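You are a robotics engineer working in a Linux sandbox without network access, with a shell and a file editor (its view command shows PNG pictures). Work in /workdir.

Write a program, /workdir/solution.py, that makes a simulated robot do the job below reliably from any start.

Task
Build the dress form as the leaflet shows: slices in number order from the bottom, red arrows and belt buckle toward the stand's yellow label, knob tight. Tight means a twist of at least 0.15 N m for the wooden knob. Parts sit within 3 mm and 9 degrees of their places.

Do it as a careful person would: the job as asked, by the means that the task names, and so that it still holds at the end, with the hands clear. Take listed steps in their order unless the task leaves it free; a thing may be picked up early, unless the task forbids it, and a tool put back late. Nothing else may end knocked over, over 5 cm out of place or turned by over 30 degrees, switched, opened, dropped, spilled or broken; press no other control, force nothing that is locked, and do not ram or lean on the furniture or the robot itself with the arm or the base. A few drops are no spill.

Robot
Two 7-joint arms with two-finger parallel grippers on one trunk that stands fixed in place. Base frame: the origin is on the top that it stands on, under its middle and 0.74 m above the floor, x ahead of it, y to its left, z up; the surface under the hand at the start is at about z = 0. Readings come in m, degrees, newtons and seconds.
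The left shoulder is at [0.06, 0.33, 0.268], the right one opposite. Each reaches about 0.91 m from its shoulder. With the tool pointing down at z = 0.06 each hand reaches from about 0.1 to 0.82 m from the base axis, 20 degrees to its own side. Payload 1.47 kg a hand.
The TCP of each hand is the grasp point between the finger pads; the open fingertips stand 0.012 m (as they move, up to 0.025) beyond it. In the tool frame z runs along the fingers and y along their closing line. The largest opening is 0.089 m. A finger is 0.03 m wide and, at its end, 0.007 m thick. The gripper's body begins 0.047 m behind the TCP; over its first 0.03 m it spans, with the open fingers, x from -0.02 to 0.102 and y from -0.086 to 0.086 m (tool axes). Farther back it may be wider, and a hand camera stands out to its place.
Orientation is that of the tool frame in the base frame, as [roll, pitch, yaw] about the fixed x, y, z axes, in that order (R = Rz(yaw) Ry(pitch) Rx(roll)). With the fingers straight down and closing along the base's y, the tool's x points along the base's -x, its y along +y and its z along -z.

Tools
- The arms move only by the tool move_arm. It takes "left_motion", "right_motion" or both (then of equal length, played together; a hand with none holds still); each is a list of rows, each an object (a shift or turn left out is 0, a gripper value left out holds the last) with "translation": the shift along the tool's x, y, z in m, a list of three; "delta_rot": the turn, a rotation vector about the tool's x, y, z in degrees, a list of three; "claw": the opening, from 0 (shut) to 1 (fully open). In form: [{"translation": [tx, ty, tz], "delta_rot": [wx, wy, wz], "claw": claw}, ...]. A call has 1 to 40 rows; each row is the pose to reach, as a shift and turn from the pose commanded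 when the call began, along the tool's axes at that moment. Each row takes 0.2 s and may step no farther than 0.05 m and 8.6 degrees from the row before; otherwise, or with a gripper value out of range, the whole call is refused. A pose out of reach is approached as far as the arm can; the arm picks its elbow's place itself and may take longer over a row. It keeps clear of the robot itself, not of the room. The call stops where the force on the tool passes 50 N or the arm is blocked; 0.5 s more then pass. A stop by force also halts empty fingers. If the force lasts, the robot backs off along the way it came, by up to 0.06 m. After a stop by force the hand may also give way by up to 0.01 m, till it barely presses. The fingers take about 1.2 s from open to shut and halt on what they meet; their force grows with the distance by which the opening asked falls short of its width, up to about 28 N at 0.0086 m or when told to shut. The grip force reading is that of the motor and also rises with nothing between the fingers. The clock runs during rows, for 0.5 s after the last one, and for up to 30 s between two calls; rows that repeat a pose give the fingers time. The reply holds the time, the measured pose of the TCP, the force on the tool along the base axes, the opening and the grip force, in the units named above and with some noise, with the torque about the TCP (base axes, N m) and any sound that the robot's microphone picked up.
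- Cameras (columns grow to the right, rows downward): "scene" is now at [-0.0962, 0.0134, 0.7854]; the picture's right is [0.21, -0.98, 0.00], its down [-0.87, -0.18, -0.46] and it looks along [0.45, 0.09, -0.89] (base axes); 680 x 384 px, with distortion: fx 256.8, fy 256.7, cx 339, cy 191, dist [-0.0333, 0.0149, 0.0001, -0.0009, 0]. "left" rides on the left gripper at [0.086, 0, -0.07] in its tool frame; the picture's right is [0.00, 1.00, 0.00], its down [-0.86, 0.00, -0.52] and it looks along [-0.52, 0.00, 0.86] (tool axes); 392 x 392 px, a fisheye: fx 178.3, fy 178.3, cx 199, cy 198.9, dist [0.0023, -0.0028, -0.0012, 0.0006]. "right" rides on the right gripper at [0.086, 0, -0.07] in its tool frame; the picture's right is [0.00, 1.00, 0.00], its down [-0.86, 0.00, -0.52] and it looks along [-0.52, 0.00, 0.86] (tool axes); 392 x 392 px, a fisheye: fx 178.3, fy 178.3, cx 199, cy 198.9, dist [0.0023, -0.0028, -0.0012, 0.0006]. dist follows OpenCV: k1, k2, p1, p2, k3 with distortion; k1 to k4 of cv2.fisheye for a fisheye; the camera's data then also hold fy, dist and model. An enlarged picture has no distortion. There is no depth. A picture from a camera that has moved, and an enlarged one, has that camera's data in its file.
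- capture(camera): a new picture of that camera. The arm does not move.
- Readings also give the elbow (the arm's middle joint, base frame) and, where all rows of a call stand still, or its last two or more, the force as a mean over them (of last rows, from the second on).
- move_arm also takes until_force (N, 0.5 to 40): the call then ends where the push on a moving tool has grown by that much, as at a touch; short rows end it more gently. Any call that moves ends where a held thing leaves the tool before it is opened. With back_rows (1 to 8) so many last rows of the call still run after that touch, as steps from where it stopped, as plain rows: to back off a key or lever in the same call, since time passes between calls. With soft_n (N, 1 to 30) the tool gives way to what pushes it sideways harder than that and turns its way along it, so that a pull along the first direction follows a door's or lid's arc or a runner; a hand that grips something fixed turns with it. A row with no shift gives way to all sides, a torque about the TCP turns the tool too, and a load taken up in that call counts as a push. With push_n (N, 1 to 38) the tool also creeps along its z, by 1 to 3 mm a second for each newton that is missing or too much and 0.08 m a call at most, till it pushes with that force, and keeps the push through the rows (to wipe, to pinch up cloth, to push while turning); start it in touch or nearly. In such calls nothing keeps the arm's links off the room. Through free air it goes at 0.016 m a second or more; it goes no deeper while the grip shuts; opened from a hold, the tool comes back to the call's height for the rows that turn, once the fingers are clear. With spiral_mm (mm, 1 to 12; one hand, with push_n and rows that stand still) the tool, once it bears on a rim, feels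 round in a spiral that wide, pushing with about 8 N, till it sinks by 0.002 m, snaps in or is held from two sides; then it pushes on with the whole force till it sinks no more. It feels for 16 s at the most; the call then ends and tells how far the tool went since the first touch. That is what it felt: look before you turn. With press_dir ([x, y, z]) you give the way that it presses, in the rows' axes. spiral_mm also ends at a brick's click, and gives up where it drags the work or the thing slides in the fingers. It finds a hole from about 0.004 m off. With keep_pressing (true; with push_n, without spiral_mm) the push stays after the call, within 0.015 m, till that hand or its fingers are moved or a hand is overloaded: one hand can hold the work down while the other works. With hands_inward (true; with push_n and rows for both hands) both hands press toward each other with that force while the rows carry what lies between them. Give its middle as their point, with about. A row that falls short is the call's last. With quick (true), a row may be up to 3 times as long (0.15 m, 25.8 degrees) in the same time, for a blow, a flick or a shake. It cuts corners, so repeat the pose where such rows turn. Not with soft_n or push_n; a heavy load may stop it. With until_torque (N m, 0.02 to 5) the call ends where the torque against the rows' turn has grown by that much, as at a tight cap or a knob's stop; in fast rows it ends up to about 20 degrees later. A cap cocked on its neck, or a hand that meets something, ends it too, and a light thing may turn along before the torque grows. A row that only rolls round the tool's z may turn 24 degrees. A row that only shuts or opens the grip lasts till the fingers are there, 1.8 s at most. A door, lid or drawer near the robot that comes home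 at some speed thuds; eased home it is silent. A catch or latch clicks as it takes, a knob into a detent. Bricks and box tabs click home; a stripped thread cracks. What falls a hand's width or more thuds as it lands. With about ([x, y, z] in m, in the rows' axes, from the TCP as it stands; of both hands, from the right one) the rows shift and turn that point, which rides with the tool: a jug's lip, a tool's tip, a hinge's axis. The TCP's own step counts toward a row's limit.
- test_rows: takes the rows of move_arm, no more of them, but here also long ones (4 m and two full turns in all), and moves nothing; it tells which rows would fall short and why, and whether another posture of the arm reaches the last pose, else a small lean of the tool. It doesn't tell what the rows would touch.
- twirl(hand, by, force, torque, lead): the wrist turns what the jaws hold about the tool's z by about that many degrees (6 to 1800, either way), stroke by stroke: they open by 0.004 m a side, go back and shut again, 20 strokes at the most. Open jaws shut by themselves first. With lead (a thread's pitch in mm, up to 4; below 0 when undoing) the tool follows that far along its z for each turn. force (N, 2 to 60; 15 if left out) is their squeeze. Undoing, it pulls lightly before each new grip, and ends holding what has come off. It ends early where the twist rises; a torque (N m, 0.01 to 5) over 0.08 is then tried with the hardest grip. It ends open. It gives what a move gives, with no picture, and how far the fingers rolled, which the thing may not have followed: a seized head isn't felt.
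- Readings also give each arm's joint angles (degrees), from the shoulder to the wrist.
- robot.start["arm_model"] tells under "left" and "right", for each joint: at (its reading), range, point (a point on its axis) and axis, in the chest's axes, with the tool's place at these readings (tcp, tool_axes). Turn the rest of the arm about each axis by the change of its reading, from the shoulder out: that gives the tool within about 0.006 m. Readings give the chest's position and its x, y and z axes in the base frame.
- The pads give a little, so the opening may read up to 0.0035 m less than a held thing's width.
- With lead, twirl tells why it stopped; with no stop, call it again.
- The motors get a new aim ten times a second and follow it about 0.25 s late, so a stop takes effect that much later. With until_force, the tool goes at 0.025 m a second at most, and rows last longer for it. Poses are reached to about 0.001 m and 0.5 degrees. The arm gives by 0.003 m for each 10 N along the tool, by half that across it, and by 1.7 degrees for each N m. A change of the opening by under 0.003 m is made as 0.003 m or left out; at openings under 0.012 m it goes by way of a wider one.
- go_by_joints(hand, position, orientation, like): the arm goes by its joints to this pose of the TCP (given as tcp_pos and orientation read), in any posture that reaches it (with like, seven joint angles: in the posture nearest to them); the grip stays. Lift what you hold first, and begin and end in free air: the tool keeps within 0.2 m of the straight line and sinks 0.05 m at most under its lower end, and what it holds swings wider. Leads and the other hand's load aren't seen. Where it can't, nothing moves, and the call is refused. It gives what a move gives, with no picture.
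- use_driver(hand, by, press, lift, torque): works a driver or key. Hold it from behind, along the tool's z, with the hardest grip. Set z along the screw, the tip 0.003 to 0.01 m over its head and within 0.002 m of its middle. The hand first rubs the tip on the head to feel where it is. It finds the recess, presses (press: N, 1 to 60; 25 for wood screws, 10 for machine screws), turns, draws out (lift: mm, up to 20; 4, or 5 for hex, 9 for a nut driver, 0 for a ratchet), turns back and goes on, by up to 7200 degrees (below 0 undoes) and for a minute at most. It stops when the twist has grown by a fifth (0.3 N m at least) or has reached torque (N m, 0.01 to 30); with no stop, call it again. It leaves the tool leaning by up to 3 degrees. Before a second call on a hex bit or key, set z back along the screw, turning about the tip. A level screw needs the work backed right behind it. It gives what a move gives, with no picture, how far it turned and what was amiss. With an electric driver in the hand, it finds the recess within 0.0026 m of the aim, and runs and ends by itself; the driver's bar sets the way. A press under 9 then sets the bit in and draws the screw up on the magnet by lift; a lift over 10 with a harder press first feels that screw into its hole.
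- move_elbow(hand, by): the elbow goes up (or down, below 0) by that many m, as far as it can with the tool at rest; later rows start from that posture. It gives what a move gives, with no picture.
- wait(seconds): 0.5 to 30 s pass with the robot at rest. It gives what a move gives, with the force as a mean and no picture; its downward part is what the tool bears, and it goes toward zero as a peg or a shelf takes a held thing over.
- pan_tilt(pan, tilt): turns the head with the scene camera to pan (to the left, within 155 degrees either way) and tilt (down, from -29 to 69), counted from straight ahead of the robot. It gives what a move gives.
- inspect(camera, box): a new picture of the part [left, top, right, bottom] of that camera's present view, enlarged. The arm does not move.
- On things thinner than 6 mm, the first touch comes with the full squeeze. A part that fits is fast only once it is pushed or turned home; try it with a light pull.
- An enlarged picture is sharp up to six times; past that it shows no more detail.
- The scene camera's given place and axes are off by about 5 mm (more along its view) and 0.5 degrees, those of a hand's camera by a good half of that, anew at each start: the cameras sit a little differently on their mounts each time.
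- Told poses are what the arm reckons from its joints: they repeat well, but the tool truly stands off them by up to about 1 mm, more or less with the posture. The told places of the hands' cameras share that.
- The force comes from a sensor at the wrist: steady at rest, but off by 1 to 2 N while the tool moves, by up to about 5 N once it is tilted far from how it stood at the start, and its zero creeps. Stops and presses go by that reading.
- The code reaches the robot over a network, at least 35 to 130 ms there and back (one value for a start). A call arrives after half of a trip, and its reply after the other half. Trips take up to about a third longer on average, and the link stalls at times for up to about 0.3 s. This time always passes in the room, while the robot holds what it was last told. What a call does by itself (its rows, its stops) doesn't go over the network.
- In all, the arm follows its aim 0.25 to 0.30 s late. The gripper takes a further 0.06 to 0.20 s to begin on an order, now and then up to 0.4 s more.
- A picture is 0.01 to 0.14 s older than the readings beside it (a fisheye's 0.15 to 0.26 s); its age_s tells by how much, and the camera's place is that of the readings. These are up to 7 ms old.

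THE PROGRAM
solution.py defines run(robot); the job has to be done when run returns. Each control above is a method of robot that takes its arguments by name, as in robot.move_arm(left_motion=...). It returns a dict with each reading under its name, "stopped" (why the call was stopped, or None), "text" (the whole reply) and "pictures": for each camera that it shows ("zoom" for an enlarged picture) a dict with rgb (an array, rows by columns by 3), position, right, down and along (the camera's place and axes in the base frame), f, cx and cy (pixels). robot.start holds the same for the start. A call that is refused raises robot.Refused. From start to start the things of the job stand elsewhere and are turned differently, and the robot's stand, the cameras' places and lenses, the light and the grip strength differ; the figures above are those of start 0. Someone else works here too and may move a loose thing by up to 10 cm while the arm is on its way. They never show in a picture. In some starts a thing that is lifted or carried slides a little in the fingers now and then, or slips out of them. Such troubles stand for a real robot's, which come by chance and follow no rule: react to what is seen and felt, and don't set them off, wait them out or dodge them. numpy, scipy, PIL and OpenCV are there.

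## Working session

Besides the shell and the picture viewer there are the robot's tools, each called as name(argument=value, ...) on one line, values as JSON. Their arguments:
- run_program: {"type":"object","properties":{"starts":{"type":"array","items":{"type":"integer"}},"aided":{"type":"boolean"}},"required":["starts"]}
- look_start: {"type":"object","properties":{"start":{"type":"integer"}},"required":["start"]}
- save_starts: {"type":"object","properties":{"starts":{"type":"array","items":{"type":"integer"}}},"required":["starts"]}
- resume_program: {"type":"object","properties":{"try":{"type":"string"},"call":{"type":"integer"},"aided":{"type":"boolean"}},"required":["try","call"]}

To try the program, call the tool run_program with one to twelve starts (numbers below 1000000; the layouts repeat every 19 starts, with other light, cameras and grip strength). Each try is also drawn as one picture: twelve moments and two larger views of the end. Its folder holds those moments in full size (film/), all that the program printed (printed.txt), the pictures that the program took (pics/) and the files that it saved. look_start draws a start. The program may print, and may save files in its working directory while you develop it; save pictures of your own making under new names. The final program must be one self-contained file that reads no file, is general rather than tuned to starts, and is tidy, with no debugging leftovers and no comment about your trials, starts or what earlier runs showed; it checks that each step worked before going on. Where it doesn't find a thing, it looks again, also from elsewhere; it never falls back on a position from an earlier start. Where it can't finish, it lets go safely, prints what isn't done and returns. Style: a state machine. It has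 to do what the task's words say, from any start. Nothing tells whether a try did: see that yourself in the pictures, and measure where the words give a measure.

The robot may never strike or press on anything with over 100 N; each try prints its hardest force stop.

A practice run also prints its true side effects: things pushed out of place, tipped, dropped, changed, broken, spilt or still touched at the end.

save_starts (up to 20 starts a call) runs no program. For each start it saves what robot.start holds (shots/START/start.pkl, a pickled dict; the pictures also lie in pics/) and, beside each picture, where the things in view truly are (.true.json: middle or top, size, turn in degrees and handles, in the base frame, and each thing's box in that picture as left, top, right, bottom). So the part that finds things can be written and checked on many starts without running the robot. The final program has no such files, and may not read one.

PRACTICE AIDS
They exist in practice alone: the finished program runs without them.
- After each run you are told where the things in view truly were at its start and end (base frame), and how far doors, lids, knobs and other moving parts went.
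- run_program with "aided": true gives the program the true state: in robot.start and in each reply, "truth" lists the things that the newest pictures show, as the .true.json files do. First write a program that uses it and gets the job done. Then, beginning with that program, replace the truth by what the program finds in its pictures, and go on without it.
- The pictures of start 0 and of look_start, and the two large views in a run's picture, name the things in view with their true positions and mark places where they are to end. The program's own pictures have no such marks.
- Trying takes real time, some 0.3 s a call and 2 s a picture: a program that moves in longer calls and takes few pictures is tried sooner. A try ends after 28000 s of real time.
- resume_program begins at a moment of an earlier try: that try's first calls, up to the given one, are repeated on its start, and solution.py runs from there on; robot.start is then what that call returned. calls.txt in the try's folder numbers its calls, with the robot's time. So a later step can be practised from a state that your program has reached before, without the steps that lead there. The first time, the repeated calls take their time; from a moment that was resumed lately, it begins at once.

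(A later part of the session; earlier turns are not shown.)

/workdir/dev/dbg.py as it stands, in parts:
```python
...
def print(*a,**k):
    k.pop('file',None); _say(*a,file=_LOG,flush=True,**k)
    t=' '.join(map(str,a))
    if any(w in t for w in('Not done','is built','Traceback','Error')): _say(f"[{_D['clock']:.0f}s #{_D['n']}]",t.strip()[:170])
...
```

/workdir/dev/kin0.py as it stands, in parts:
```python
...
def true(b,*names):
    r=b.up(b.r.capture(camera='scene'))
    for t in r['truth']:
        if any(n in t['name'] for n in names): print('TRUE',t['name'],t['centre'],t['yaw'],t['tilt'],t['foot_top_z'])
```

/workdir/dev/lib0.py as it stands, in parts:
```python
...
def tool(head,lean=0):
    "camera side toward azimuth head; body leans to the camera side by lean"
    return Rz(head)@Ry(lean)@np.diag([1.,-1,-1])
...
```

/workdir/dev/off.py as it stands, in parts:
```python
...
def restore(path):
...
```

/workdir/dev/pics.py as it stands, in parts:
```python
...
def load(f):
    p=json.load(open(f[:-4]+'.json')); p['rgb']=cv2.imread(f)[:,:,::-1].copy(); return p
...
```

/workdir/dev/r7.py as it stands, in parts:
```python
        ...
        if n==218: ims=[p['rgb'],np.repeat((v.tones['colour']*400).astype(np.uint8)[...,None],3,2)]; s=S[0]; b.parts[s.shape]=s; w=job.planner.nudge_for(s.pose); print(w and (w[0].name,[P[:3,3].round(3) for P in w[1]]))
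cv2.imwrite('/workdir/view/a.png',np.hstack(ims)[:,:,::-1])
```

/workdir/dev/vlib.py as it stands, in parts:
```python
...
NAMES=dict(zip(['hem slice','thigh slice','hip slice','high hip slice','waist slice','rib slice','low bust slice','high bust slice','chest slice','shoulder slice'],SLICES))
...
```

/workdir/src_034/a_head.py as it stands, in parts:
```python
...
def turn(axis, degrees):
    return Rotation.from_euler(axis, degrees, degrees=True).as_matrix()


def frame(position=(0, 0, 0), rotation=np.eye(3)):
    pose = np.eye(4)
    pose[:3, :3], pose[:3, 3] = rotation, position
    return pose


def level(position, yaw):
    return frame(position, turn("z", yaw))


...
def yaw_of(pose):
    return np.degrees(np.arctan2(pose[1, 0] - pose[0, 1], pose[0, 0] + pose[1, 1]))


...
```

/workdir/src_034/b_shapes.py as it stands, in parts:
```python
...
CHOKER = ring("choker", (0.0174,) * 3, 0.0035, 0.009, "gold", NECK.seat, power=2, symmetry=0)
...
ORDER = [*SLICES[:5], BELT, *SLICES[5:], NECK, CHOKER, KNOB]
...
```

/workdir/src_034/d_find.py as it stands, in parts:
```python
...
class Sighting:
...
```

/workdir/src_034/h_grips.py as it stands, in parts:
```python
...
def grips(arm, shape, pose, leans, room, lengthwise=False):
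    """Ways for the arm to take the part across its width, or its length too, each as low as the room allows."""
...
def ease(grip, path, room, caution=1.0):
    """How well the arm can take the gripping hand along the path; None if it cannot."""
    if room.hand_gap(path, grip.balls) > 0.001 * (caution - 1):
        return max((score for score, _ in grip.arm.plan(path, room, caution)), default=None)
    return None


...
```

```bash
cd /workdir; cat dev/p3.py dev/off.py dev/dbg.py build.py; ls runs | tail -15; ls runs/034_start49 runs/034_start49/pics | head -50
```

```text
from off import *
import time,sys,json
base=restore('/workdir/runs/019_start13/state_15.pkl')
def truth(s):
    T={}
    for f in glob.glob(f'/workdir/shots/{s}/pics/*.true.json'):
        d=json.load(open(f))
        for t in (d if isinstance(d,list) else d['things']): T[t['name']]=t
    return T
for s in map(int,sys.argv[1:]):
    T=truth(s); job=base; b=job.bench; b.mounted=[]; b.parts={}
    c=T['dress form stand']['centre']; b.stand=level((c[0],c[1],0.006),-90); b.board=level((c[0]+0.01,c[1],0),-90)
    l=T.get('dress form leaflet',{'centre':(c[0]+0.26,c[1])})['centre']; b.leaflet=level((l[0]-0.0965,l[1],0),-90)
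    for n,sh in NAMES.items():
        if n in T:
            t=T[n]; P=level(t['centre'],t['yaw'])@frame(rotation=turn('x',t['tilt'] if t['tilt']>45 else 0))@frame(-sh.middle); b.parts[sh]=Sighting(sh,P,1)
    out=[]; t0=time.time()
    for a in job.arms: a.parked=True
    for shape in ORDER:
        if shape in b.parts:
            p=b.parts[shape].pose; txt=shape.name.replace('slice ','')+':'
            for stage in range(3):
                g=job.planner.grip_for(p)
                if not g: txt+='NONE'; break
                txt+=f"{g.arm.name[0]}{round((180-tilt_of(g.tool))*-np.sign(g.tool[2,0]))}"
                for a in job.arms: a.parked=a is not g.arm
                g.arm.aim=g.tool
                if job.planner.mounting_path(g,b.stand,0.3): break
                w=job.planner.resting_path(g,True) or job.planner.resting_path(g,False); p=w[1]; txt+='>'; b.parts[shape].pose=p
            del b.parts[shape]
        else: txt=shape.name+':?'
        out.append(txt); b.mounted.append(shape)
    print(s,' '.join(out),round(time.time()-t0),flush=True)
"""Offline: the whole program with a fake robot, restored from a saved state."""
import os,pickle,glob
os.environ['PARTS']='abcdefghi'
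from vlib import *
class Fake:
    Refused=RuntimeError
    def __init__(s,start): s.start=start
def restore(path):
    first=pickle.load(open(os.path.dirname(path)+'/first.pkl','rb')); d=pickle.load(open(path,'rb'))
    for c in first['pictures'].values(): c['rgb']=np.full(c['rgb'],128,np.uint8)
    job=Job(Fake(first)); by={s.name:s for s in ORDER}; arms={a.name:a for a in job.arms}
    job.bench.parts={by[n]:Sighting(by[n],*v) for n,v in d['parts'].items()}; job.bench.mounted=[by[n] for n in d['mounted']]
    job.bench.board,job.bench.leaflet,job.bench.stand=d['bench']; job.stands={arms[n]:p for n,p in d['stands'].items()}; job.head.correction,job.head.cast=d['head']
    for n,v in d['arms'].items():
        a=arms[n]; a.aim,a.calibrated,a.parked,a.mount,a.eye.correction,a.eye.cast=[v[k] for k in('aim','calibrated','parked','mount','corr','cast')]
    job.arm=arms.get(d['arm']); job.grip=d['grip'] and Grip(job.arm,*d['grip'])
    return job


# ======== development only ========
import functools, time as _time, traceback
_NAMES=dict(zip(['hem slice','thigh slice','hip slice','high hip slice','waist slice','rib slice','low bust slice','high bust slice','chest slice','shoulder slice'],SLICES))
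_NAMES.update({'miniature belt':BELT,'neck block':NECK,'miniature choker':CHOKER,'wooden knob':KNOB,'dress form stand':STAND})
_D=dict(truth={},clock=0,n=0,job=None,troubles=[])
_say=print
_LOG=open('log.txt','w')
def print(*a,**k):
    k.pop('file',None); _say(*a,file=_LOG,flush=True,**k)
    t=' '.join(map(str,a))
    if any(w in t for w in('Not done','is built','Traceback','Error')): _say(f"[{_D['clock']:.0f}s #{_D['n']}]",t.strip()[:170])
def _p(pose): return f"{(1000*pose[:3,3]).round(1)} y{yaw_of(pose):.1f} t{tilt_of(pose):.1f}"
class _Robot:
    def __init__(s,r): s._r=r; s.start=r.start; s.Refused=r.Refused; s._note(r.start)
    def _note(s,r):
        _D['clock']=r.get('clock',_D['clock'])
        for t in r.get('truth') or []:
            if t['name'] in _NAMES: _D['truth'][_NAMES[t['name']]]=t
    def __getattr__(s,name):
        def call(**k):
            try: r=getattr(s._r,name)(**k)
            except s.Refused as e: _D['n']+=1; print('   REFUSED',name,e); raise
            _D['n']+=1; s._note(r)
            if name in('move_arm','twirl','go_by_joints','wait'):
                h=k.get('hand') or ('left' if 'left_motion' in k else 'right')
                opts={a:b for a,b in k.items() if 'motion' not in a and a not in('position','orientation','like','hand')}
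                if opts or r['stopped'] or VERBOSE:
                    j=_D['job']; z=''
                    if j and j.holding:
                        P=frame(r[h+'_tcp_pos'],turn('xyz',r[h+'_orientation']))@j.grip.held; z='load '+_p(P)
                    print(f"   #{_D['n']} {name} {h} {opts} F{r[h+'_contact_force']} T{r[h+'_torque']} w{r[h+'_gripper_width']} {z} {(r['stopped'] or '')[:60]}")
                    if r['stopped'] and 'until_force' not in k: print('      at',r[h+'_tcp_pos'],r[h+'_orientation'],r[h+'_joint angles'])
                    if name=='twirl': print('      ',r['text'][r['text'].find('fingers rolled'):].replace('\n','; '))
                for line in r['text'].split('\n'):
                    if 'sound' in line or 'heard' in line: print('      ',line[:200])
            return r
        return call
_refine=refine
def refine(shape,views,pose,spread,reaches=(0.004,0.002,0.001),eye=None):
    P,q=_refine(shape,views,pose,spread,reaches,eye)
    import sys
    who=sys._getframe(1).f_code.co_name
    if who not in('fit',):
        print(f"   #{_D['n']} {who} {shape.name} q{q:.2f} {_p(P)} moved {(1000*(inv(pose)@P)[:3,3]).round(1)} {np.degrees(rotation_vector(inv(pose)@P)).round(1)}",_err(shape,P))
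        if eye: print('   correction',(1000*eye.correction[:3,3]).round(1))
    return P,q
def _err(shape,P):
    t=_D['truth'].get(shape)
    if not t: return ''
    c=carry(P,shape.middle) if shape is not STAND else P[:3,3]+[0,0,0.132]
    return f"ERR {(1000*(c-t['centre'])).round(1)} y{wrap(yaw_of(P)-t['yaw'],shape.symmetry or 1e-9):.0f} t{t.get('tilt',0)}"
def _wrap(name):
    f=getattr(Job,name)
    @functools.wraps(f)
    def g(self,*a):
        _D['job']=self
        if name in('after',):
            print('   TROUBLE',a[0],'' if isinstance(a[0],Trouble) else traceback.format_exc())
            if self.arm: print('      at',_p(self.arm.pose),self.arm.posture[0])
            self.robot._r.capture(camera='scene')
        elif name!='observe': print(f"[{_D['clock']:.0f}s #{_D['n']}] {name} {self.shape.name} a{self.attempts}")
        r=f(self,*a)
        if name=='observe':
            s=self.bench.parts.get(a[0]); print(f"   #{_D['n']} observe",r is not None,s and f"q{s.score:.2f} {_p(s.pose)} {_err(s.shape,s.pose)}")
        if name=='survey':
            for s in self.bench.parts.values(): print(f"     {s.shape.name} q{s.score:.2f} {_p(s.pose)} {_err(s.shape,s.pose)}")
            print('     stand',_p(self.bench.stand),'missing',[s.name for s in ORDER if s not in self.bench.parts and s not in self.bench.mounted])
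        if name=='plan' and self.grip: print('   grip',self.grip.arm.name,'lean',round((180-tilt_of(self.grip.tool))*-np.sign(self.grip.tool[2,0])),'head',round(np.degrees(np.arctan2(self.grip.tool[1,0],self.grip.tool[0,0]))))
        if name=='hover' and self.shape is BELT and BELT in self.bench.parts: P=self.bench.parts[BELT].pose; print('   buckle',[(round(buckle_gold([v],P),2),round(buckle_gold([v],P@level((0,0,0),180)),2)) for v in self.views])
        if name=='pick': print('   width',self.arm.opening,'expected',round(self.grip.width,4))
        if name=='hover' and r==self.pick: s=self.bench.parts[self.shape]; print('   final',_p(s.pose),f'q{s.score:.2f}',_err(s.shape,s.pose))
        if name=='set_down': print('   laid',_p(self.bench.parts[self.shape].pose))
        if name in('check','survey','release','set_down','carry_to_post') and SAVE: _save(self,r)
        return r
    setattr(Job,name,g)
def _save(job,nxt):
    import pickle
    d=dict(n=_D['n'],next=nxt.__name__,parts={s.name:(v.pose,v.score) for s,v in job.bench.parts.items()},mounted=[s.name for s in job.bench.mounted],
           measured=job.bench.measured,bench=(job.bench.board,job.bench.leaflet,job.bench.stand),stands={a.name:p for a,p in job.stands.items()},head=(job.head.correction,job.head.cast),
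           arms={a.name:dict(aim=a.aim,calibrated=a.calibrated,parked=a.parked,mount=a.mount,corr=a.eye.correction,cast=a.eye.cast) for a in job.arms},
           arm=job.arm and job.arm.name,grip=job.grip and (job.grip.tool,job.grip.width,job.grip.held),holding=job.holding,attempts=job.attempts,
           extra={k:v for k,v in job.__dict__.items() if isinstance(v,(np.ndarray,int,float,bool))})
    pickle.dump(d,open(f"state_{_D['n']}.pkl",'wb'))
for _n in [n for n,f in list(Job.__dict__.items()) if callable(f) and n in STATES.split()]: _wrap(_n)
if QUICK:
    def _quick(self): print('QUICK end, is built'); return None
    Job.tighten=_quick
def run(robot):
    np.set_printoptions(suppress=True,linewidth=200)
    r=_Robot(robot)
    try:
        if RESUME is None:
            import pickle
            first={k:v for k,v in robot.start.items() if k not in('pictures','truth')}; first['pictures']={c:dict(p,rgb=p['rgb'].shape) for c,p in robot.start['pictures'].items()}
            pickle.dump(first,open('first.pkl','wb'))
            job=Job(r); job.run(job.survey)
        else: _resume(r)
    except SystemExit: print('exit')
    except Exception: print(traceback.format_exc()); _say(traceback.format_exc()[-600:])
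    print('calls',_D['n'],'clock',_D['clock'])
def _resume(r):
    import pickle,base64,zlib
    first,d=pickle.loads(zlib.decompress(base64.b64decode(RESUME)))
    now=r.start; r.start=first
    for c in first['pictures'].values(): c['rgb']=np.full(c['rgb'],128,np.uint8)
    job=Job(r); _D['job']=job; _D['n']=d['n']; by={s.name:s for s in ORDER}; arms={a.name:a for a in job.arms}
    job.bench.parts={by[n]:Sighting(by[n],*v) for n,v in d['parts'].items()}; job.bench.mounted=[by[n] for n in d['mounted']]
    job.bench.measured=d.get('measured',True); job.bench.board,job.bench.leaflet,job.bench.stand=d['bench']; job.stands={arms[n]:p for n,p in d['stands'].items()}; job.head.correction,job.head.cast=d['head']
    for n,v in d['arms'].items():
        a=arms[n]; a.aim,a.calibrated,a.parked,a.mount,a.eye.correction,a.eye.cast=[v[k] for k in('aim','calibrated','parked','mount','corr','cast')]
        a.readings=now if n+'_tcp_pos' in now else r.wait(seconds=0.5)
        print('resume',n,_p(a.aim),_p(a.pose))
        if distance(a.aim,a.pose)>0.002: a.aim=a.pose
    job.arm=arms.get(d['arm']); job.grip=d['grip'] and Grip(job.arm,*d['grip']); job.__dict__.update(d['extra'])
    if 'experiment' in globals(): return experiment(job,r)
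    job.run(getattr(job,d['next']))
"""build.py final | dev [state.pkl [experiment.py]]"""
import sys,os,pickle,zlib,base64,glob
src=''.join(open(f).read() for f in sorted(glob.glob('/workdir/src/*.py')))
if sys.argv[1]!='final':
    resume=None
    if len(sys.argv)>2:
        d=pickle.load(open(sys.argv[2],'rb')); s=int(os.path.dirname(sys.argv[2]).split('start')[1])
        first=pickle.load(open(os.path.dirname(sys.argv[2])+'/first.pkl','rb'))
        resume=base64.b64encode(zlib.compress(pickle.dumps((first,d)))).decode(); print('resume at call',d['n'],d['next'])
    states='after observe survey calibrate locate_post search inspect lost plan push hover pick carry_to_post align thread feel lower release check check_knob tighten set_down recover back_off finish turn_over'
    src+=f"\n\nRESUME={resume!r}\nVERBOSE={int(os.environ.get('V',0))}\nSAVE=True\nQUICK={int(os.environ.get('Q',0))}\nSTATES={states!r}\n"+open('/workdir/dev/dbg.py').read()
    if len(sys.argv)>3: src+=open(sys.argv[3]).read()
open('/workdir/solution.py','w').write(src)
compile(src,'solution.py','exec'); print(src.count('\n'),'lines')
031_start4
031_start6
031_start7
032_start6
033_start4
034_start40
034_start43
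034_start45
034_start47
034_start49
034_start52
034_start54
034_start56
034_start57
034_start60
runs/034_start49:
calls.txt
film
film.png
pics
printed.txt
solution.py

runs/034_start49/pics:
000_left.json
000_left.png
000_right.json
000_right.png
000_scene.json
000_scene.png
008_zoom.json
008_zoom.png
009_zoom.json
009_zoom.png
010_zoom.json
010_zoom.png
011_zoom.json
011_zoom.png
012_zoom.json
012_zoom.png
013_zoom.json
013_zoom.png
014_zoom.json
014_zoom.png
015_zoom.json
015_zoom.png
016_zoom.json
016_zoom.png
017_zoom.json
017_zoom.png
021_zoom.json
021_zoom.png
026_zoom.json
026_zoom.png
031_zoom.json
031_zoom.png
036_zoom.json
036_zoom.png
041_zoom.json
041_zoom.png
044_zoom.json
044_zoom.png
051_zoom.json
051_zoom.png
057_zoom.json
```

```bash
cd /workdir; cat src/a_head.py src/b_shapes.py; cat runs/034_start49/printed.txt; tail -60 runs/034_start49/calls.txt; ls runs/034_start49/pics | tail -30; ls shots
```

```text
"""Builds the dress form of the leaflet: slices, belt, neck, choker and knob on the stand's post.

Lengths are in metres and angles in degrees. A pose is a 4 x 4 matrix. A part's frame has its
origin under the middle of its hole, z up, and its arrow or buckle toward -y.
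"""
from contextlib import suppress
from dataclasses import dataclass
from itertools import product

import cv2
import numpy as np
from scipy import ndimage
from scipy.spatial.transform import Rotation

# ---------------------------------------------------------------------------------- poses

UP = np.array([0.0, 0.0, 1.0])
FLIPPED = np.diag([1.0, -1.0, -1.0, 1.0])
norm = np.linalg.norm
inv = np.linalg.inv


def turn(axis, degrees):
    return Rotation.from_euler(axis, degrees, degrees=True).as_matrix()


def frame(position=(0, 0, 0), rotation=np.eye(3)):
    pose = np.eye(4)
    pose[:3, :3], pose[:3, 3] = rotation, position
    return pose


def level(position, yaw):
    return frame(position, turn("z", yaw))


def twist(vector):
    """The pose of a shift (three values) and a rotation vector in radians (three more)."""
    return frame(vector[:3], Rotation.from_rotvec(vector[3:6]).as_matrix())


def rotation_vector(pose):
    return Rotation.from_matrix(pose[..., :3, :3]).as_rotvec()


def carry(pose, points):
    return np.asarray(points, float) @ pose[:3, :3].T + pose[:3, 3]


def shifted(pose, offset):
    return frame(offset) @ pose


def at_height(pose, z):
    return shifted(pose, UP * (z - pose[2, 3]))


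def between(start, end, share):
    swing = Rotation.from_rotvec(share * rotation_vector(inv(start) @ end)).as_matrix()
    return frame(start[:3, 3] + share * (end - start)[:3, 3], start[:3, :3] @ swing)


def distance(a, b):
    return norm((a - b)[:3, 3])


def angle(a, b):
    return np.degrees(norm(rotation_vector(inv(a) @ b)))


def stations(path, step=0.05, degrees=15):
    """The path's poses, with others in between so that none is far from the next."""
    poses = [path[0]]
    for last, pose in zip(path, path[1:]):
        count = max(1, int(np.ceil(max(distance(last, pose) / step, angle(last, pose) / degrees))))
        poses += [between(last, pose, k / count) for k in range(1, count + 1)]
    return poses


def yaw_of(pose):
    return np.degrees(np.arctan2(pose[1, 0] - pose[0, 1], pose[0, 0] + pose[1, 1]))


def tilt_of(pose):
    return np.degrees(np.arccos(np.clip(pose[2, 2], -1, 1)))


def on_its_side(pose):
    return 45 < tilt_of(pose) < 135


def upside_down(pose):
    return tilt_of(pose) >= 135


def wrap(degrees, period=360):
    return (degrees + period / 2) % period - period / 2


def hand_axes(heading, lean):
    """Fingers down, the camera toward `heading`, and the wrist leaning to the camera's side."""
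    return turn("z", heading) @ turn("y", lean) @ FLIPPED[:3, :3]


def camera_pose(picture):
    axes = np.transpose([picture["right"], picture["down"], picture["along"]])
    return frame(picture["position"], Rotation.from_matrix(axes).as_matrix())


# ---------------------------------------------------------------------------------- the parts

SLICE_HEIGHT = 0.018
BOARD_HEIGHT = 0.006
POST_HEIGHT = 0.263
POST_SHOULDER = 0.248
POST_RADIUS = 0.007
THREAD_LENGTH = 0.006
THREAD_PITCH_MM = 1.0


def oval(half_length, front, back, z, power=2.3):
    """A superellipse round the hole that reaches `front` toward -y and `back` toward +y."""
    around = np.linspace(0, 2 * np.pi, 48, endpoint=False)
    x, y = (np.sign(v) * abs(v) ** (2 / power) for v in (np.cos(around), np.sin(around)))
    return np.column_stack([half_length * x, (back + front) / 2 * y + (back - front) / 2, np.full(48, z)])


def circle(radius, z):
    return oval(radius, radius, radius, z, 2)


def oblong(half_length, half_width, z, y=0.0):
    return np.array([(i * half_length, y + j * half_width, z) for i in (-1, 1) for j in (-1, 1)])


@dataclass(eq=False)
class Shape:
    """`outlines` are convex sets of points, each with the tone that is stronger inside than outside.

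    `seat` is the height of the part's place above the stand's foot, and `symmetry` the smallest
    turn about its axis that leaves it the same.
    """
    name: str
    body: np.ndarray
    outlines: list
    seat: float = 0.0
    symmetry: int = 360
    number: int = 0

    @property
    def middle(self):
        return (self.body.min(0) + self.body.max(0)) / 2

    @property
    def size(self):
        return np.ptp(self.body, axis=0)

    def on_edge(self, pose):
        """Whether this is a flat part that stands on its rim."""
        return on_its_side(pose) and self.size[2] < self.size[0] / 2

    def showing(self, pose):
        """The outlines that are seen from above when the part has this pose."""
        if on_its_side(pose):
            return [(self.body, "colour" if self.number else self.outlines[0][1])]
        if upside_down(pose) and self.number:
            return [(oval(*BOTTOMS[self.number], 0), "wood"), (slot(0), "dark")]
        return self.outlines


# Half length, front and back of each slice's top; most slices begin as the one under them ends.
TOPS = {1: (0.0438, 0.0263, 0.0303), 2: (0.0428, 0.0253, 0.0313), 3: (0.0388, 0.0238, 0.0278),
        4: (0.0328, 0.0233, 0.0233), 5: (0.0285, 0.0195, 0.0195), 6: (0.0343, 0.0253, 0.0233),
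        7: (0.0383, 0.0328, 0.0248), 8: (0.0408, 0.0278, 0.0238), 9: (0.0448, 0.0203, 0.0203),
        10: (0.0238, 0.0173, 0.0173)}
BOTTOMS = {**{number + 1: top for number, top in TOPS.items()},
           1: (0.0413, 0.0253, 0.0273), 5: TOPS[5], 6: (0.0318, 0.0225, 0.0225)}


def slot(z):
    return oblong(0.00725, 0.00375, z)


def block(name, top, bottom, seat, **more):
    """A wooden part with a slot for the post."""
    return Shape(name, np.vstack([top, bottom]), [(top, "wood"), (slot(top[0, 2]), "dark")], seat, **more)


def ring(name, outer, wall, height, tone, seat, power=2.3, **more):
    top, inner = oval(*outer, height, power), oval(*np.subtract(outer, wall), height, power)
    body = np.vstack([top, oval(*outer, 0, power)])
    return Shape(name, body, [(body, tone), (top, "wood"), (inner, "hollow")], seat, **more)


def plain(name, faces, tone, **more):
    return Shape(name, np.vstack(faces), [(np.vstack(faces), tone)], **more)


def entry_height(shape):
    """The height above the stand's foot at which a part that is lowered may catch on an edge."""
    if shape in GOES_ROUND:
        return GOES_ROUND[shape].seat + GOES_ROUND[shape].size[2]
    return POST_HEIGHT if shape is KNOB else POST_SHOULDER


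SLICES = [block(f"slice {number}", oval(*top, SLICE_HEIGHT), oval(*BOTTOMS[number], 0),
                0.032 + SLICE_HEIGHT * number, number=number) for number, top in TOPS.items()]
BELT = ring("belt", (0.0336, 0.0246, 0.0246), 0.004, 0.012, "brown", SLICES[4].seat)
NECK = block("neck", oval(0.0125, 0.012, 0.012, 0.02), oval(0.0125, 0.012, 0.012, 0), 0.23, symmetry=180)
CHOKER = ring("choker", (0.0174,) * 3, 0.0035, 0.009, "gold", NECK.seat, power=2, symmetry=0)
KNOB = plain("knob", [circle(0.0118, 0), circle(0.0128, 0.017), circle(0.0134, 0.026), circle(0.012, 0.0285),
                      circle(0.0076, 0.031)], "brown", seat=0.25 + THREAD_LENGTH, symmetry=0)
ORDER = [*SLICES[:5], BELT, *SLICES[5:], NECK, CHOKER, KNOB]
GOES_ROUND = {BELT: SLICES[4], CHOKER: NECK}

LABEL = oblong(0.0235, 0.0111, 0.0156, -0.0405)
FOOT = np.vstack([circle(0.0598, 0), circle(0.0585, 0.013)])
STAND = Shape("stand", FOOT, [(LABEL, "gold"), (FOOT, "dark")])
LABEL_FACE = plain("label", [LABEL], "light")
BOARD = plain("board", [oblong(0.35, 0.14, BOARD_HEIGHT)], "dark")
LEAFLET = plain("leaflet", [oblong(0.21, 0, 0), oblong(0.21, 0, 0.265, 0.153)], "light")


Not done: choker, knob, tightening the knob; there is no room to take choker.
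579 1165.2 s go_by_joints
580 1167.8 s move_arm
581 1168.0 s inspect
582 1195.5 s move_arm
583 1196.7 s move_arm
584 1198.0 s move_arm
585 1198.1 s inspect
586 1200.2 s move_arm
587 1201.2 s go_by_joints
588 1203.8 s move_arm
589 1204.0 s inspect
590 1232.6 s move_arm
591 1233.9 s move_arm
592 1235.1 s move_arm
593 1235.2 s inspect
594 1237.0 s move_arm
595 1237.1 s inspect
596 1266.4 s move_arm
597 1267.6 s move_arm
598 1268.8 s move_arm
599 1270.7 s move_arm
600 1272.9 s go_by_joints
601 1274.0 s pan_tilt
602 1274.1 s inspect
603 1274.2 s inspect
604 1274.3 s inspect
605 1274.5 s inspect
606 1274.6 s inspect
607 1274.7 s inspect
608 1274.8 s inspect
609 1274.9 s inspect
610 1275.1 s inspect
611 1275.2 s inspect
612 1279.4 s go_by_joints
613 1282.0 s move_arm
614 1282.2 s inspect
615 1308.9 s move_arm
616 1310.1 s move_arm
617 1311.3 s move_arm
618 1311.4 s inspect
619 1313.7 s move_arm
620 1314.7 s go_by_joints
621 1317.3 s move_arm
622 1317.4 s inspect
623 1343.6 s move_arm
624 1344.8 s move_arm
625 1346.0 s move_arm
626 1346.1 s inspect
627 1348.1 s move_arm
628 1348.2 s inspect
629 1351.1 s move_arm
630 1352.3 s go_by_joints
631 1355.3 s move_arm
632 1355.4 s inspect
633 1383.2 s move_arm
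634 1384.4 s move_arm
635 1385.7 s move_arm
636 1385.8 s inspect
637 1387.7 s move_arm
638 1390.4 s go_by_joints
665_zoom.json
665_zoom.png
666_zoom.json
666_zoom.png
667_zoom.json
667_zoom.png
668_zoom.json
668_zoom.png
669_zoom.json
669_zoom.png
670_zoom.json
670_zoom.png
671_zoom.json
671_zoom.png
672_zoom.json
672_zoom.png
675_zoom.json
675_zoom.png
680_zoom.json
680_zoom.png
684_zoom.json
684_zoom.png
688_zoom.json
688_zoom.png
690_zoom.json
690_zoom.png
694_zoom.json
694_zoom.png
699_zoom.json
699_zoom.png
0
1
10
11
12
13
14
15
16
17
18
2
3
4
5
6
7
8
9
```

View /workdir/runs/034_start49/film.png

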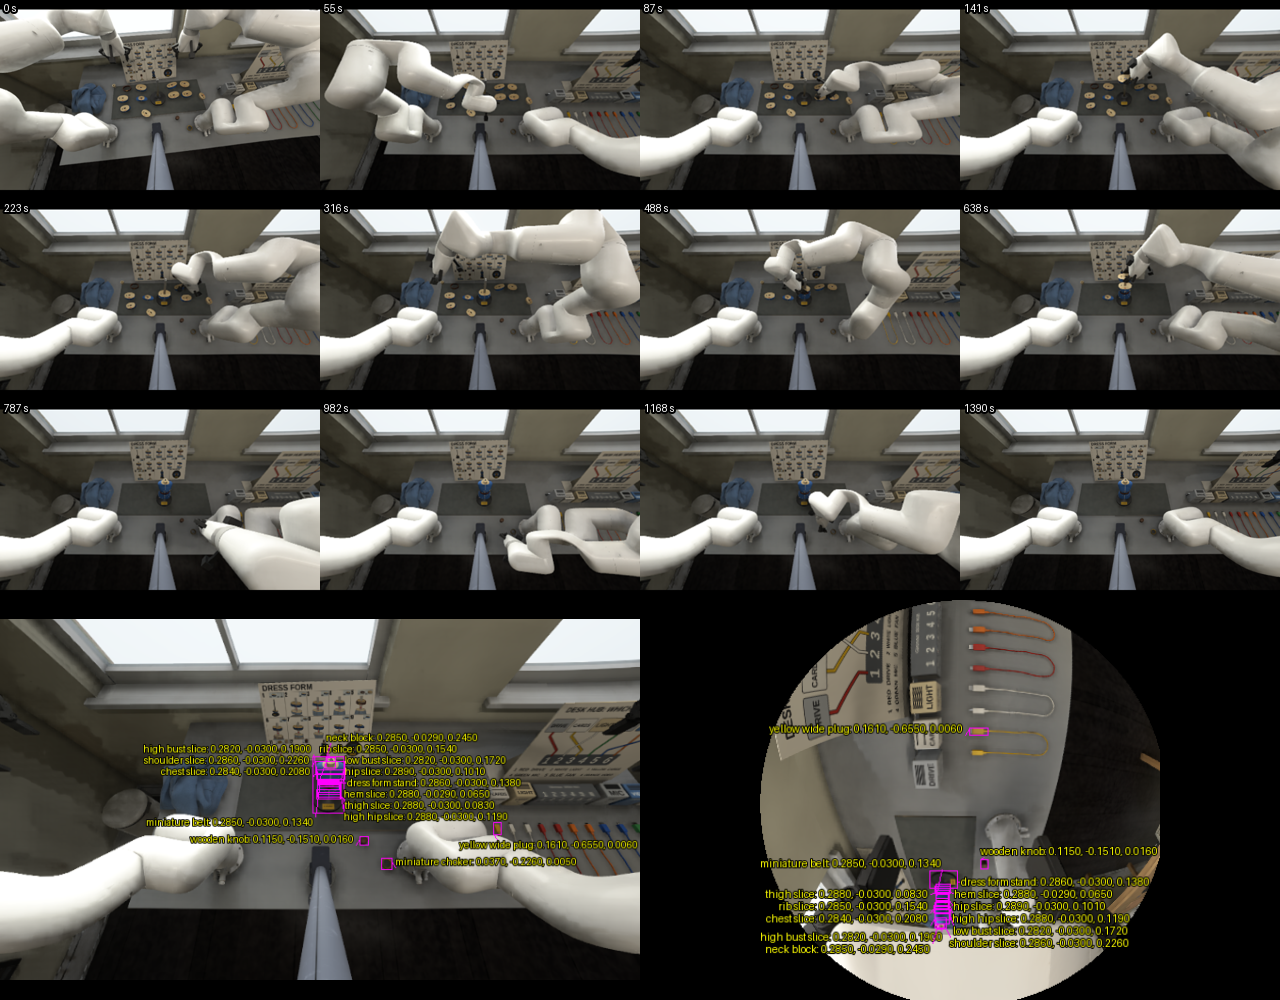

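```bash
cd /workdir/dev; time python p3.py 11; python - <<'E'
import glob,json
for s in range(19):
    T={}
    for f in glob.glob(f'/workdir/shots/{s}/pics/*.true.json'):
        d=json.load(open(f))
        for t in (d if isinstance(d,list) else d['things']): T[t['name']]=t
    import numpy as np
    near=sorted((min(np.hypot(t['centre'][0]-0.06,t['centre'][1]-y) for y in (-0.33,0.33)),n,t['centre']) for n,t in T.items() if 'slice' in n or 'miniature' in n or 'knob' in n or 'neck' in n)
    print(s,T['dress form stand']['centre'],[(round(a,3),b,c) for a,b,c in near[:2]], len(near))
E
ls -d /workdir/runs/*start11 /workdir/runs/*start30
```

```text
11 1:r35 2:l38 3:r38 4:l38 5:r38 belt:l38 6:r38 7:r38 8:l38 9:r28 10:l0 neck:l0 choker:r38 knob:l0 4
0 [0.286, 0.07, 0.138] [(np.float64(0.146), 'high hip slice', [0.203, 0.301, 0.015]), (np.float64(0.171), 'miniature choker', [0.21, -0.247, 0.011])] 14
1 [0.336, -0.03, 0.138] [(np.float64(0.168), 'waist slice', [0.202, -0.24, 0.014]), (np.float64(0.214), 'wooden knob', [0.167, -0.145, 0.016])] 14
2 [0.286, 0.07, 0.138] [(np.float64(0.201), 'rib slice', [0.259, 0.301, 0.015]), (np.float64(0.215), 'high hip slice', [0.255, 0.42, 0.015])] 14
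3 [0.336, -0.08, 0.138] [(np.float64(0.132), 'waist slice', [0.132, -0.219, 0.009]), (np.float64(0.182), 'wooden knob', [0.225, -0.253, 0.022])] 14
4 [0.336, 0.02, 0.138] [(np.float64(0.179), 'high hip slice', [0.227, 0.265, 0.015]), (np.float64(0.189), 'wooden knob', [0.138, -0.158, 0.016])] 14
5 [0.336, -0.08, 0.138] [(np.float64(0.227), 'waist slice', [0.27, -0.416, 0.015]), (np.float64(0.263), 'high hip slice', [0.253, 0.151, 0.015])] 14
6 [0.286, 0.07, 0.138] [(np.float64(0.133), 'high hip slice', [0.182, 0.276, 0.015]), (np.float64(0.181), 'rib slice', [0.162, 0.18, 0.015])] 14
7 [0.286, 0.07, 0.138] [(np.float64(0.146), 'high hip slice', [0.203, 0.301, 0.015]), (np.float64(0.158), 'wooden knob', [0.119, -0.183, 0.016])] 14
8 [0.336, -0.08, 0.138] [(np.float64(0.115), 'miniature choker', [0.083, -0.217, 0.005]), (np.float64(0.192), 'waist slice', [0.207, -0.207, 0.015])] 14
9 [0.336, -0.08, 0.138] [(np.float64(0.123), 'wooden knob', [0.128, -0.228, 0.016]), (np.float64(0.221), 'waist slice', [0.209, -0.167, 0.015])] 14
10 [0.286, -0.08, 0.138] [(np.float64(0.128), 'waist slice', [0.185, -0.303, 0.015]), (np.float64(0.219), 'high hip slice', [0.149, 0.13, 0.014])] 14
11 [0.286, -0.03, 0.138] [(np.float64(0.107), 'miniature choker', [0.037, -0.226, 0.005]), (np.float64(0.187), 'wooden knob', [0.115, -0.151, 0.016])] 14
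12 [0.286, -0.03, 0.138] [(np.float64(0.156), 'wooden knob', [0.212, -0.366, 0.022]), (np.float64(0.206), 'waist slice', [0.148, -0.144, 0.014])] 14
13 [0.286, 0.07, 0.138] [(np.float64(0.214), 'rib slice', [0.219, 0.187, 0.015]), (np.float64(0.227), 'neck block', [0.272, 0.41, 0.016])] 14
14 [0.336, 0.02, 0.138] [(np.float64(0.147), 'wooden knob', [0.098, -0.188, 0.016]), (np.float64(0.227), 'high hip slice', [0.258, 0.22, 0.015])] 14
15 [0.336, -0.08, 0.138] [(np.float64(0.113), 'miniature choker', [0.158, -0.273, 0.005]), (np.float64(0.222), 'wooden knob', [0.279, -0.366, 0.022])] 14
16 [0.336, -0.03, 0.138] [(np.float64(0.195), 'waist slice', [0.201, -0.196, 0.014]), (np.float64(0.202), 'high hip slice', [0.216, 0.201, 0.015])] 14
17 [0.336, -0.08, 0.138] [(np.float64(0.125), 'waist slice', [0.105, -0.213, 0.009]), (np.float64(0.212), 'miniature choker', [0.249, -0.235, 0.011])] 14
18 [0.336, -0.03, 0.138] [(np.float64(0.173), 'waist slice', [0.155, -0.186, 0.009]), (np.float64(0.224), 'rib slice', [0.246, 0.205, 0.015])] 14
/workdir/runs/019_start11
/workdir/runs/024_start11
real	0m4.750s
user	0m4.762s
sys	0m0.092s
ls: cannot access '/workdir/runs/*start30': No such file or directory
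```

```bash
cd /workdir; cat dev/pics.py; cat dev/s3.py; ls runs/034_start49/pics | grep png | tr '\n' ' '; grep -n . runs/034_start49/calls.txt | sed -n 455,520p | cut -d: -f2 | tr '\n' ';'
```

```text
import json,glob
from vlib import *
def load(f):
    p=json.load(open(f[:-4]+'.json')); p['rgb']=cv2.imread(f)[:,:,::-1].copy(); return p
class E:
    def __init__(s,state,name):
        d=pickle.load(open(state,'rb'))
        if name=='scene': s.correction,s.cast=d['head']
        else: s.correction,s.cast=d['arms'][name]['corr'],d['arms'][name]['cast']
import off
from off import *
import time,sys
from multiprocessing import Pool
def f(a):
    x,y,yaw,extra=a
    job=restore('/workdir/runs/024_start0/state_204.pkl'); s=job.shape
    MOVING_LEANS[4:]=extra
    pose=level((x,y,0),yaw); job.bench.parts[s]=Sighting(s,pose,1); job.bench.parts.pop(CHOKER,None)
    g=job.planner.grip_for(pose)
    if g: return f'G{g.arm.name[0]}{round(180-tilt_of(g.tool))}'
    w=job.planner.push_for(pose)
    return w and 'P'+w[0].name[0]+str((100*(w[1][2]-w[1][1])[:2,3]).round().astype(int).tolist())
if __name__=='__main__':
  with Pool(8) as p:
    for extra in ([],[(38,0.008),(-60,0.01)]):
        for x,y in ((0.188,-0.339),(0.175,-0.38),(0.15,-0.24),(0.12,-0.43),(0.10,-0.2),(0.03,-0.2)):
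            print(x,y,p.map(f,[(x,y,yaw,extra) for yaw in (-10,35,80,125)]),flush=True)
000_left.png 000_right.png 000_scene.png 008_zoom.png 009_zoom.png 010_zoom.png 011_zoom.png 012_zoom.png 013_zoom.png 014_zoom.png 015_zoom.png 016_zoom.png 017_zoom.png 021_zoom.png 026_zoom.png 031_zoom.png 036_zoom.png 041_zoom.png 044_zoom.png 051_zoom.png 057_zoom.png 063_zoom.png 069_zoom.png 076_zoom.png 078_zoom.png 083_zoom.png 096_zoom.png 109_zoom.png 115_zoom.png 128_zoom.png 142_zoom.png 148_zoom.png 157_zoom.png 162_zoom.png 166_zoom.png 185_zoom.png 187_zoom.png 198_zoom.png 209_zoom.png 214_zoom.png 225_zoom.png 237_zoom.png 239_zoom.png 250_zoom.png 260_zoom.png 266_zoom.png 268_zoom.png 270_zoom.png 272_zoom.png 274_zoom.png 285_zoom.png 297_zoom.png 303_zoom.png 314_zoom.png 326_zoom.png 330_zoom.png 341_zoom.png 351_zoom.png 356_zoom.png 370_zoom.png 371_zoom.png 372_zoom.png 373_zoom.png 374_zoom.png 375_zoom.png 376_zoom.png 377_zoom.png 378_zoom.png 379_zoom.png 382_zoom.png 387_zoom.png 397_zoom.png 408_zoom.png 413_zoom.png 423_zoom.png 436_zoom.png 442_zoom.png 455_zoom.png 466_zoom.png 468_zoom.png 470_zoom.png 482_zoom.png 495_zoom.png 501_zoom.png 505_zoom.png 509_zoom.png 514_zoom.png 516_zoom.png 520_zoom.png 524_zoom.png 529_zoom.png 533_zoom.png 537_zoom.png 542_zoom.png 546_zoom.png 550_zoom.png 558_zoom.png 559_zoom.png 560_zoom.png 561_zoom.png 562_zoom.png 563_zoom.png 564_zoom.png 565_zoom.png 566_zoom.png 567_zoom.png 570_zoom.png 574_zoom.png 579_zoom.png 583_zoom.png 587_zoom.png 591_zoom.png 596_zoom.png 600_zoom.png 604_zoom.png 608_zoom.png 616_zoom.png 617_zoom.png 618_zoom.png 619_zoom.png 620_zoom.png 621_zoom.png 622_zoom.png 623_zoom.png 624_zoom.png 625_zoom.png 628_zoom.png 632_zoom.png 636_zoom.png 641_zoom.png 645_zoom.png 649_zoom.png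 654_zoom.png 656_zoom.png 663_zoom.png 664_zoom.png 665_zoom.png 666_zoom.png 667_zoom.png 668_zoom.png 669_zoom.png 670_zoom.png 671_zoom.png 672_zoom.png 675_zoom.png 680_zoom.png 684_zoom.png 688_zoom.png 690_zoom.png 694_zoom.png 699_zoom.png 455 781.4 s go_by_joints;456 784.0 s move_arm;457 784.1 s inspect;458 787.1 s move_arm;459 789.4 s go_by_joints;460 791.5 s move_arm;461 791.6 s inspect;462 795.3 s move_arm;463 795.4 s inspect;464 796.8 s move_arm;465 798.7 s go_by_joints;466 801.4 s move_arm;467 801.5 s inspect;468 804.4 s move_arm;469 806.1 s go_by_joints;470 809.2 s move_arm;471 809.3 s inspect;472 838.7 s move_arm;473 839.9 s move_arm;474 841.1 s move_arm;475 841.2 s inspect;476 843.4 s move_arm;477 844.8 s go_by_joints;478 847.4 s move_arm;479 847.5 s inspect;480 850.6 s move_arm;481 851.9 s go_by_joints;482 854.9 s move_arm;483 855.0 s inspect;484 884.0 s move_arm;485 885.2 s move_arm;486 886.5 s move_arm;487 886.5 s inspect;488 888.8 s move_arm;489 890.3 s go_by_joints;490 892.9 s move_arm;491 893.0 s inspect;492 896.0 s move_arm;493 897.2 s go_by_joints;494 900.2 s move_arm;495 900.3 s inspect;496 928.2 s move_arm;497 929.2 s move_arm;498 930.4 s move_arm;499 932.2 s move_arm;500 935.6 s go_by_joints;501 936.7 s pan_tilt;502 936.8 s inspect;503 936.9 s inspect;504 937.0 s inspect;505 937.1 s inspect;506 937.2 s inspect;507 937.3 s inspect;508 937.4 s inspect;509 937.6 s inspect;510 937.7 s inspect;511 937.8 s inspect;512 941.9 s go_by_joints;513 945.3 s move_arm;514 945.4 s inspect;515 973.5 s move_arm;516 974.8 s move_arm;517 976.0 s move_arm;518 976.1 s inspect;519 978.5 s move_arm;520 979.5 s go_by_joints;
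```

```bash
cd /workdir; sed -n 425,456p runs/034_start49/calls.txt | tr '\n' ';'; echo; grep -n "choker" runs/024_start11/log.txt | tail -30; python - <<'E'
import cv2,numpy as np,json
fs=[501,505,509,514,516,520,524,529,533,537,542,546]
ims=[]
for n in fs:
    im=cv2.imread(f'/workdir/runs/034_start49/pics/{n}_zoom.png'); p=json.load(open(f'/workdir/runs/034_start49/pics/{n}_zoom.json'))
    print(n,im.shape,np.round(p['position'],3),np.round(p['along'],2))
    im=cv2.resize(im,(300,300)); cv2.putText(im,str(n),(5,20),0,0.7,(0,255,255),2); ims.append(im)
cv2.imwrite('/workdir/view/a.png',np.vstack([np.hstack(ims[i:i+4]) for i in (0,4,8)]))
E
```

```text
425 710.5 s move_arm;426 711.7 s move_arm;427 713.1 s move_arm;428 715.2 s move_arm;429 717.8 s move_arm;430 719.2 s move_arm;431 719.3 s inspect;432 720.6 s move_arm;433 721.8 s move_arm;434 723.0 s move_arm;435 725.3 s move_arm;436 727.4 s move_arm;437 728.6 s move_arm;438 730.6 s move_arm;439 731.5 s move_arm;440 733.4 s move_arm;441 734.6 s move_arm;442 736.2 s move_arm;443 737.6 s move_arm;444 737.7 s inspect;445 738.9 s move_arm;446 741.2 s go_by_joints;447 744.3 s go_by_joints;448 747.7 s move_arm;449 747.8 s inspect;450 775.6 s move_arm;451 776.8 s move_arm;452 778.0 s move_arm;453 778.1 s inspect;454 780.5 s move_arm;455 781.4 s go_by_joints;456 784.0 s move_arm;
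9:     choker q0.88 [  34.6 -215.     1.6] y-5.9 t0.0 ERR [-2.4 11.   1.1] y-0 t0
59:     choker q0.88 [  37.4 -224.     1.5] y-7.8 t0.0 ERR [0.4 2.  1. ] y0 t0
125:     choker q0.88 [  37.4 -224.1    1.3] y-6.7 t0.0 ERR [0.4 1.9 0.8] y0 t0
227:Not done: slice 2, slice 3, slice 4, slice 5, belt, slice 6, slice 7, slice 8, slice 9, slice 10, neck, choker, knob, tightening the knob; there is no room to take slice 2.
501 (392, 392, 3) [-0.113 -0.138  0.125] [ 0.72 -0.42 -0.56]
505 (392, 392, 3) [-0.113 -0.138  0.167] [ 0.72 -0.42 -0.56]
509 (392, 392, 3) [-0.113 -0.14   0.122] [ 0.72 -0.42 -0.56]
514 (392, 392, 3) [0.151 0.049 0.352] [ 0.72 -0.42 -0.56]
516 (392, 392, 3) [0.366 0.106 0.352] [-0.41 -0.72 -0.56]
520 (392, 392, 3) [ 0.126 -0.078  0.121] [-0.42 -0.72 -0.55]
524 (392, 392, 3) [-0.026 -0.125  0.133] [ 0.47 -0.79 -0.4 ]
529 (392, 392, 3) [-0.026 -0.124  0.172] [ 0.47 -0.79 -0.4 ]
533 (392, 392, 3) [-0.112 -0.14   0.122] [ 0.72 -0.42 -0.56]
537 (392, 392, 3) [-0.027 -0.125  0.133] [ 0.49 -0.78 -0.4 ]
542 (392, 392, 3) [-0.028 -0.124  0.173] [ 0.49 -0.78 -0.4 ]
546 (392, 392, 3) [-0.112 -0.14   0.121] [ 0.72 -0.42 -0.56]
```

View /workdir/view/a.png

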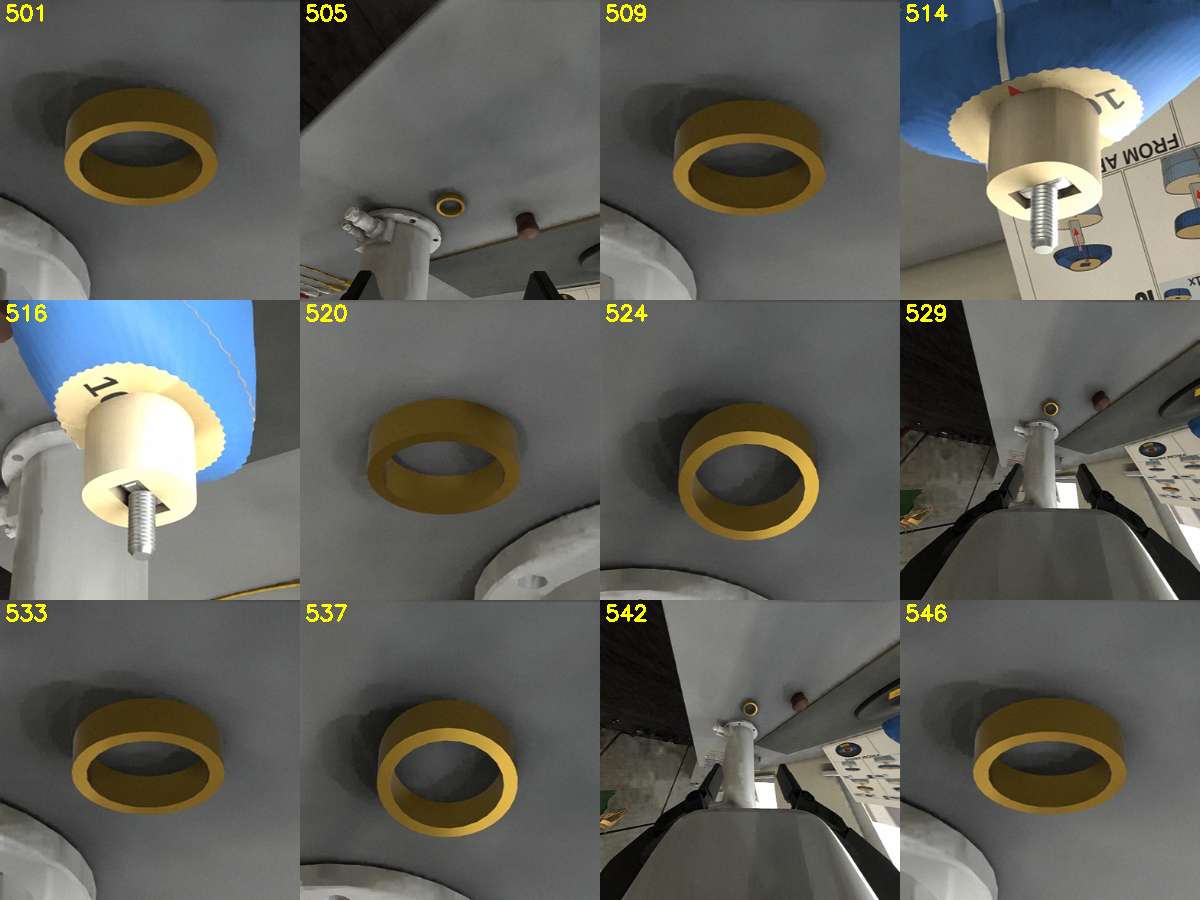

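```bash
cd /workdir/dev; cat > s4.py <<'E'
from off import *
import time,sys,json
def truth(s):
    T={}
    for f in glob.glob(f'/workdir/shots/{s}/pics/*.true.json'):
        d=json.load(open(f))
        for t in (d if isinstance(d,list) else d['things']): T[t['name']]=t
    return T
def setup(s,due):
    job=restore('/workdir/runs/019_start13/state_15.pkl')
    T=truth(s); b=job.bench; b.mounted=[]; b.parts={}
    c=T['dress form stand']['centre']; b.stand=level((c[0],c[1],0.006),-90); b.board=level((c[0]+0.01,c[1],0),-90)
    l=T.get('dress form leaflet',{'centre':(c[0]+0.26,c[1])})['centre']; b.leaflet=level((l[0]-0.0965,l[1],0),-90)
    for n,sh in NAMES.items():
        if n in T and sh in ORDER:
            t=T[n]; P=level(t['centre'],t['yaw'])@frame(rotation=turn('x',t['tilt'] if t['tilt']>45 else 0))@frame(-sh.middle); b.parts[sh]=Sighting(sh,P,1)
    for sh in ORDER[:ORDER.index(due)]: b.mounted.append(sh); b.parts.pop(sh,None)
    for a in job.arms: a.parked=True
    return job
if __name__=='__main__':
    job=setup(11,CHOKER); b=job.bench; P=b.parts[CHOKER].pose; print(P[:3,3],yaw_of(P))
    room=b.room(without=CHOKER,margin=0.0015)
    for arm in job.arms:
        for lean in [(0,0),(15,.004),(28,.007),(38,.008),(45,.008),(55,.01),(-25,.006),(-35,.007),(-45,.008),(-55,.01)]:
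            row={}
            for yaw in (0,15):
                for g in grips(arm,CHOKER,level(P[:3,3],yaw),[lean],room):
                    h=round(np.degrees(np.arctan2(g.tool[1,0],g.tool[0,0])))%360
                    row[h]='E' if ease(g,g.approach,room) else 'e' if ease(g,g.approach,room,0.3) else 'h'
            print(arm.name,f'{lean[0]:4d}',' '.join(row.get(h,'.') for h in range(0,360,15)))
E
python s4.py; grep -n "0.083" ../src_0*/e_room.py; grep -n "add_prism((0.06" ../src_0*/e_room.py
```

```text
[ 0.037  -0.226   0.0005] 155.0
left    0 . . . . . . . . . . . . . . . . . . . . . . . .
left   15 . . . . . . . . . . . . . . . . . . . . . . . .
left   28 . . . . . . . . . . . . . . . . . . . . . . . .
left   38 . . . . . . . . . . . . . . . . . . . . . . . .
left   45 . . . . . h . . . . . . . . . . . . . . . . . .
left   55 . . . . . . . . . . . . . . . . . . . . . . . .
left  -25 . . . . . . . . . . . . . . . . . . . . . . . .
left  -35 . . . . . . . . . . . . . . . . . . . . . . . .
left  -45 . . . . . . . . . . . . . . . . . . . . . . . .
left  -55 . . . . . . . . . . . . . . . . . h . . . h . .
right    0 . . . . . . . . . . . . . . . . . . . . . . . .
right   15 . . . . . . . . . . . . . . . . . . . . . . . .
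right   28 . . . . . . . . . . . . . . . . . . . . . . . .
right   38 . . . . . . . . . . . . . . . . . . . . . . . .
right   45 . . . . . E . . . . . . . . . . . . . . . . . .
right   55 . . . . . . . . . . . . . . . . . . . . . . . .
right  -25 . . . . . . . . . . . . . . . . . . . . . . . .
right  -35 . . . . . . . . . . . . . . . . . . . . . . . .
right  -45 . . . . . . . . . . . . . . . . . . . . . . . .
right  -55 . . . . . . . . . . . . . . . . . h . . . E . .
../src_024/e_room.py:43:            self.add_prism((0.06, y), 0.083, 0.085)
../src_031/e_room.py:43:            self.add_prism((0.06, y), 0.083, 0.085)
../src_034/e_room.py:43:            self.add_prism((0.06, y), 0.083, 0.085)
../src_019/e_room.py:42:            self.add_prism((0.06, y), 0.068, 0.2)
../src_019/e_room.py:43:            self.add_prism((0.06, y), 0.105, 0.36, bottom=0.16)
../src_021/e_room.py:42:            self.add_prism((0.06, y), 0.068, 0.025)
../src_021/e_room.py:43:            self.add_prism((0.06, y), 0.055, 0.2)
../src_021/e_room.py:44:            self.add_prism((0.06, y), 0.105, 0.36, bottom=0.19)
../src_024/e_room.py:43:            self.add_prism((0.06, y), 0.083, 0.085)
../src_024/e_room.py:44:            self.add_prism((0.06, y), 0.055, 0.2)
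../src_024/e_room.py:45:            self.add_prism((0.06, y), 0.105, 0.36, bottom=0.19)
../src_031/e_room.py:43:            self.add_prism((0.06, y), 0.083, 0.085)
../src_031/e_room.py:44:            self.add_prism((0.06, y), 0.055, 0.2)
../src_031/e_room.py:45:            self.add_prism((0.06, y), 0.105, 0.36, bottom=0.19)
../src_034/e_room.py:43:            self.add_prism((0.06, y), 0.083, 0.085)
../src_034/e_room.py:44:            self.add_prism((0.06, y), 0.055, 0.2)
../src_034/e_room.py:45:            self.add_prism((0.06, y), 0.105, 0.36, bottom=0.19)
```

```bash
cd /workdir; python - <<'E'
import cv2,numpy as np
ims=[cv2.resize(cv2.imread(f'/workdir/runs/034_start49/pics/{n}_zoom.png'),(700,700),interpolation=cv2.INTER_CUBIC) for n in (505,529)]
cv2.imwrite('/workdir/view/a.png',np.hstack(ims))
E
```

```text
(no output)
```

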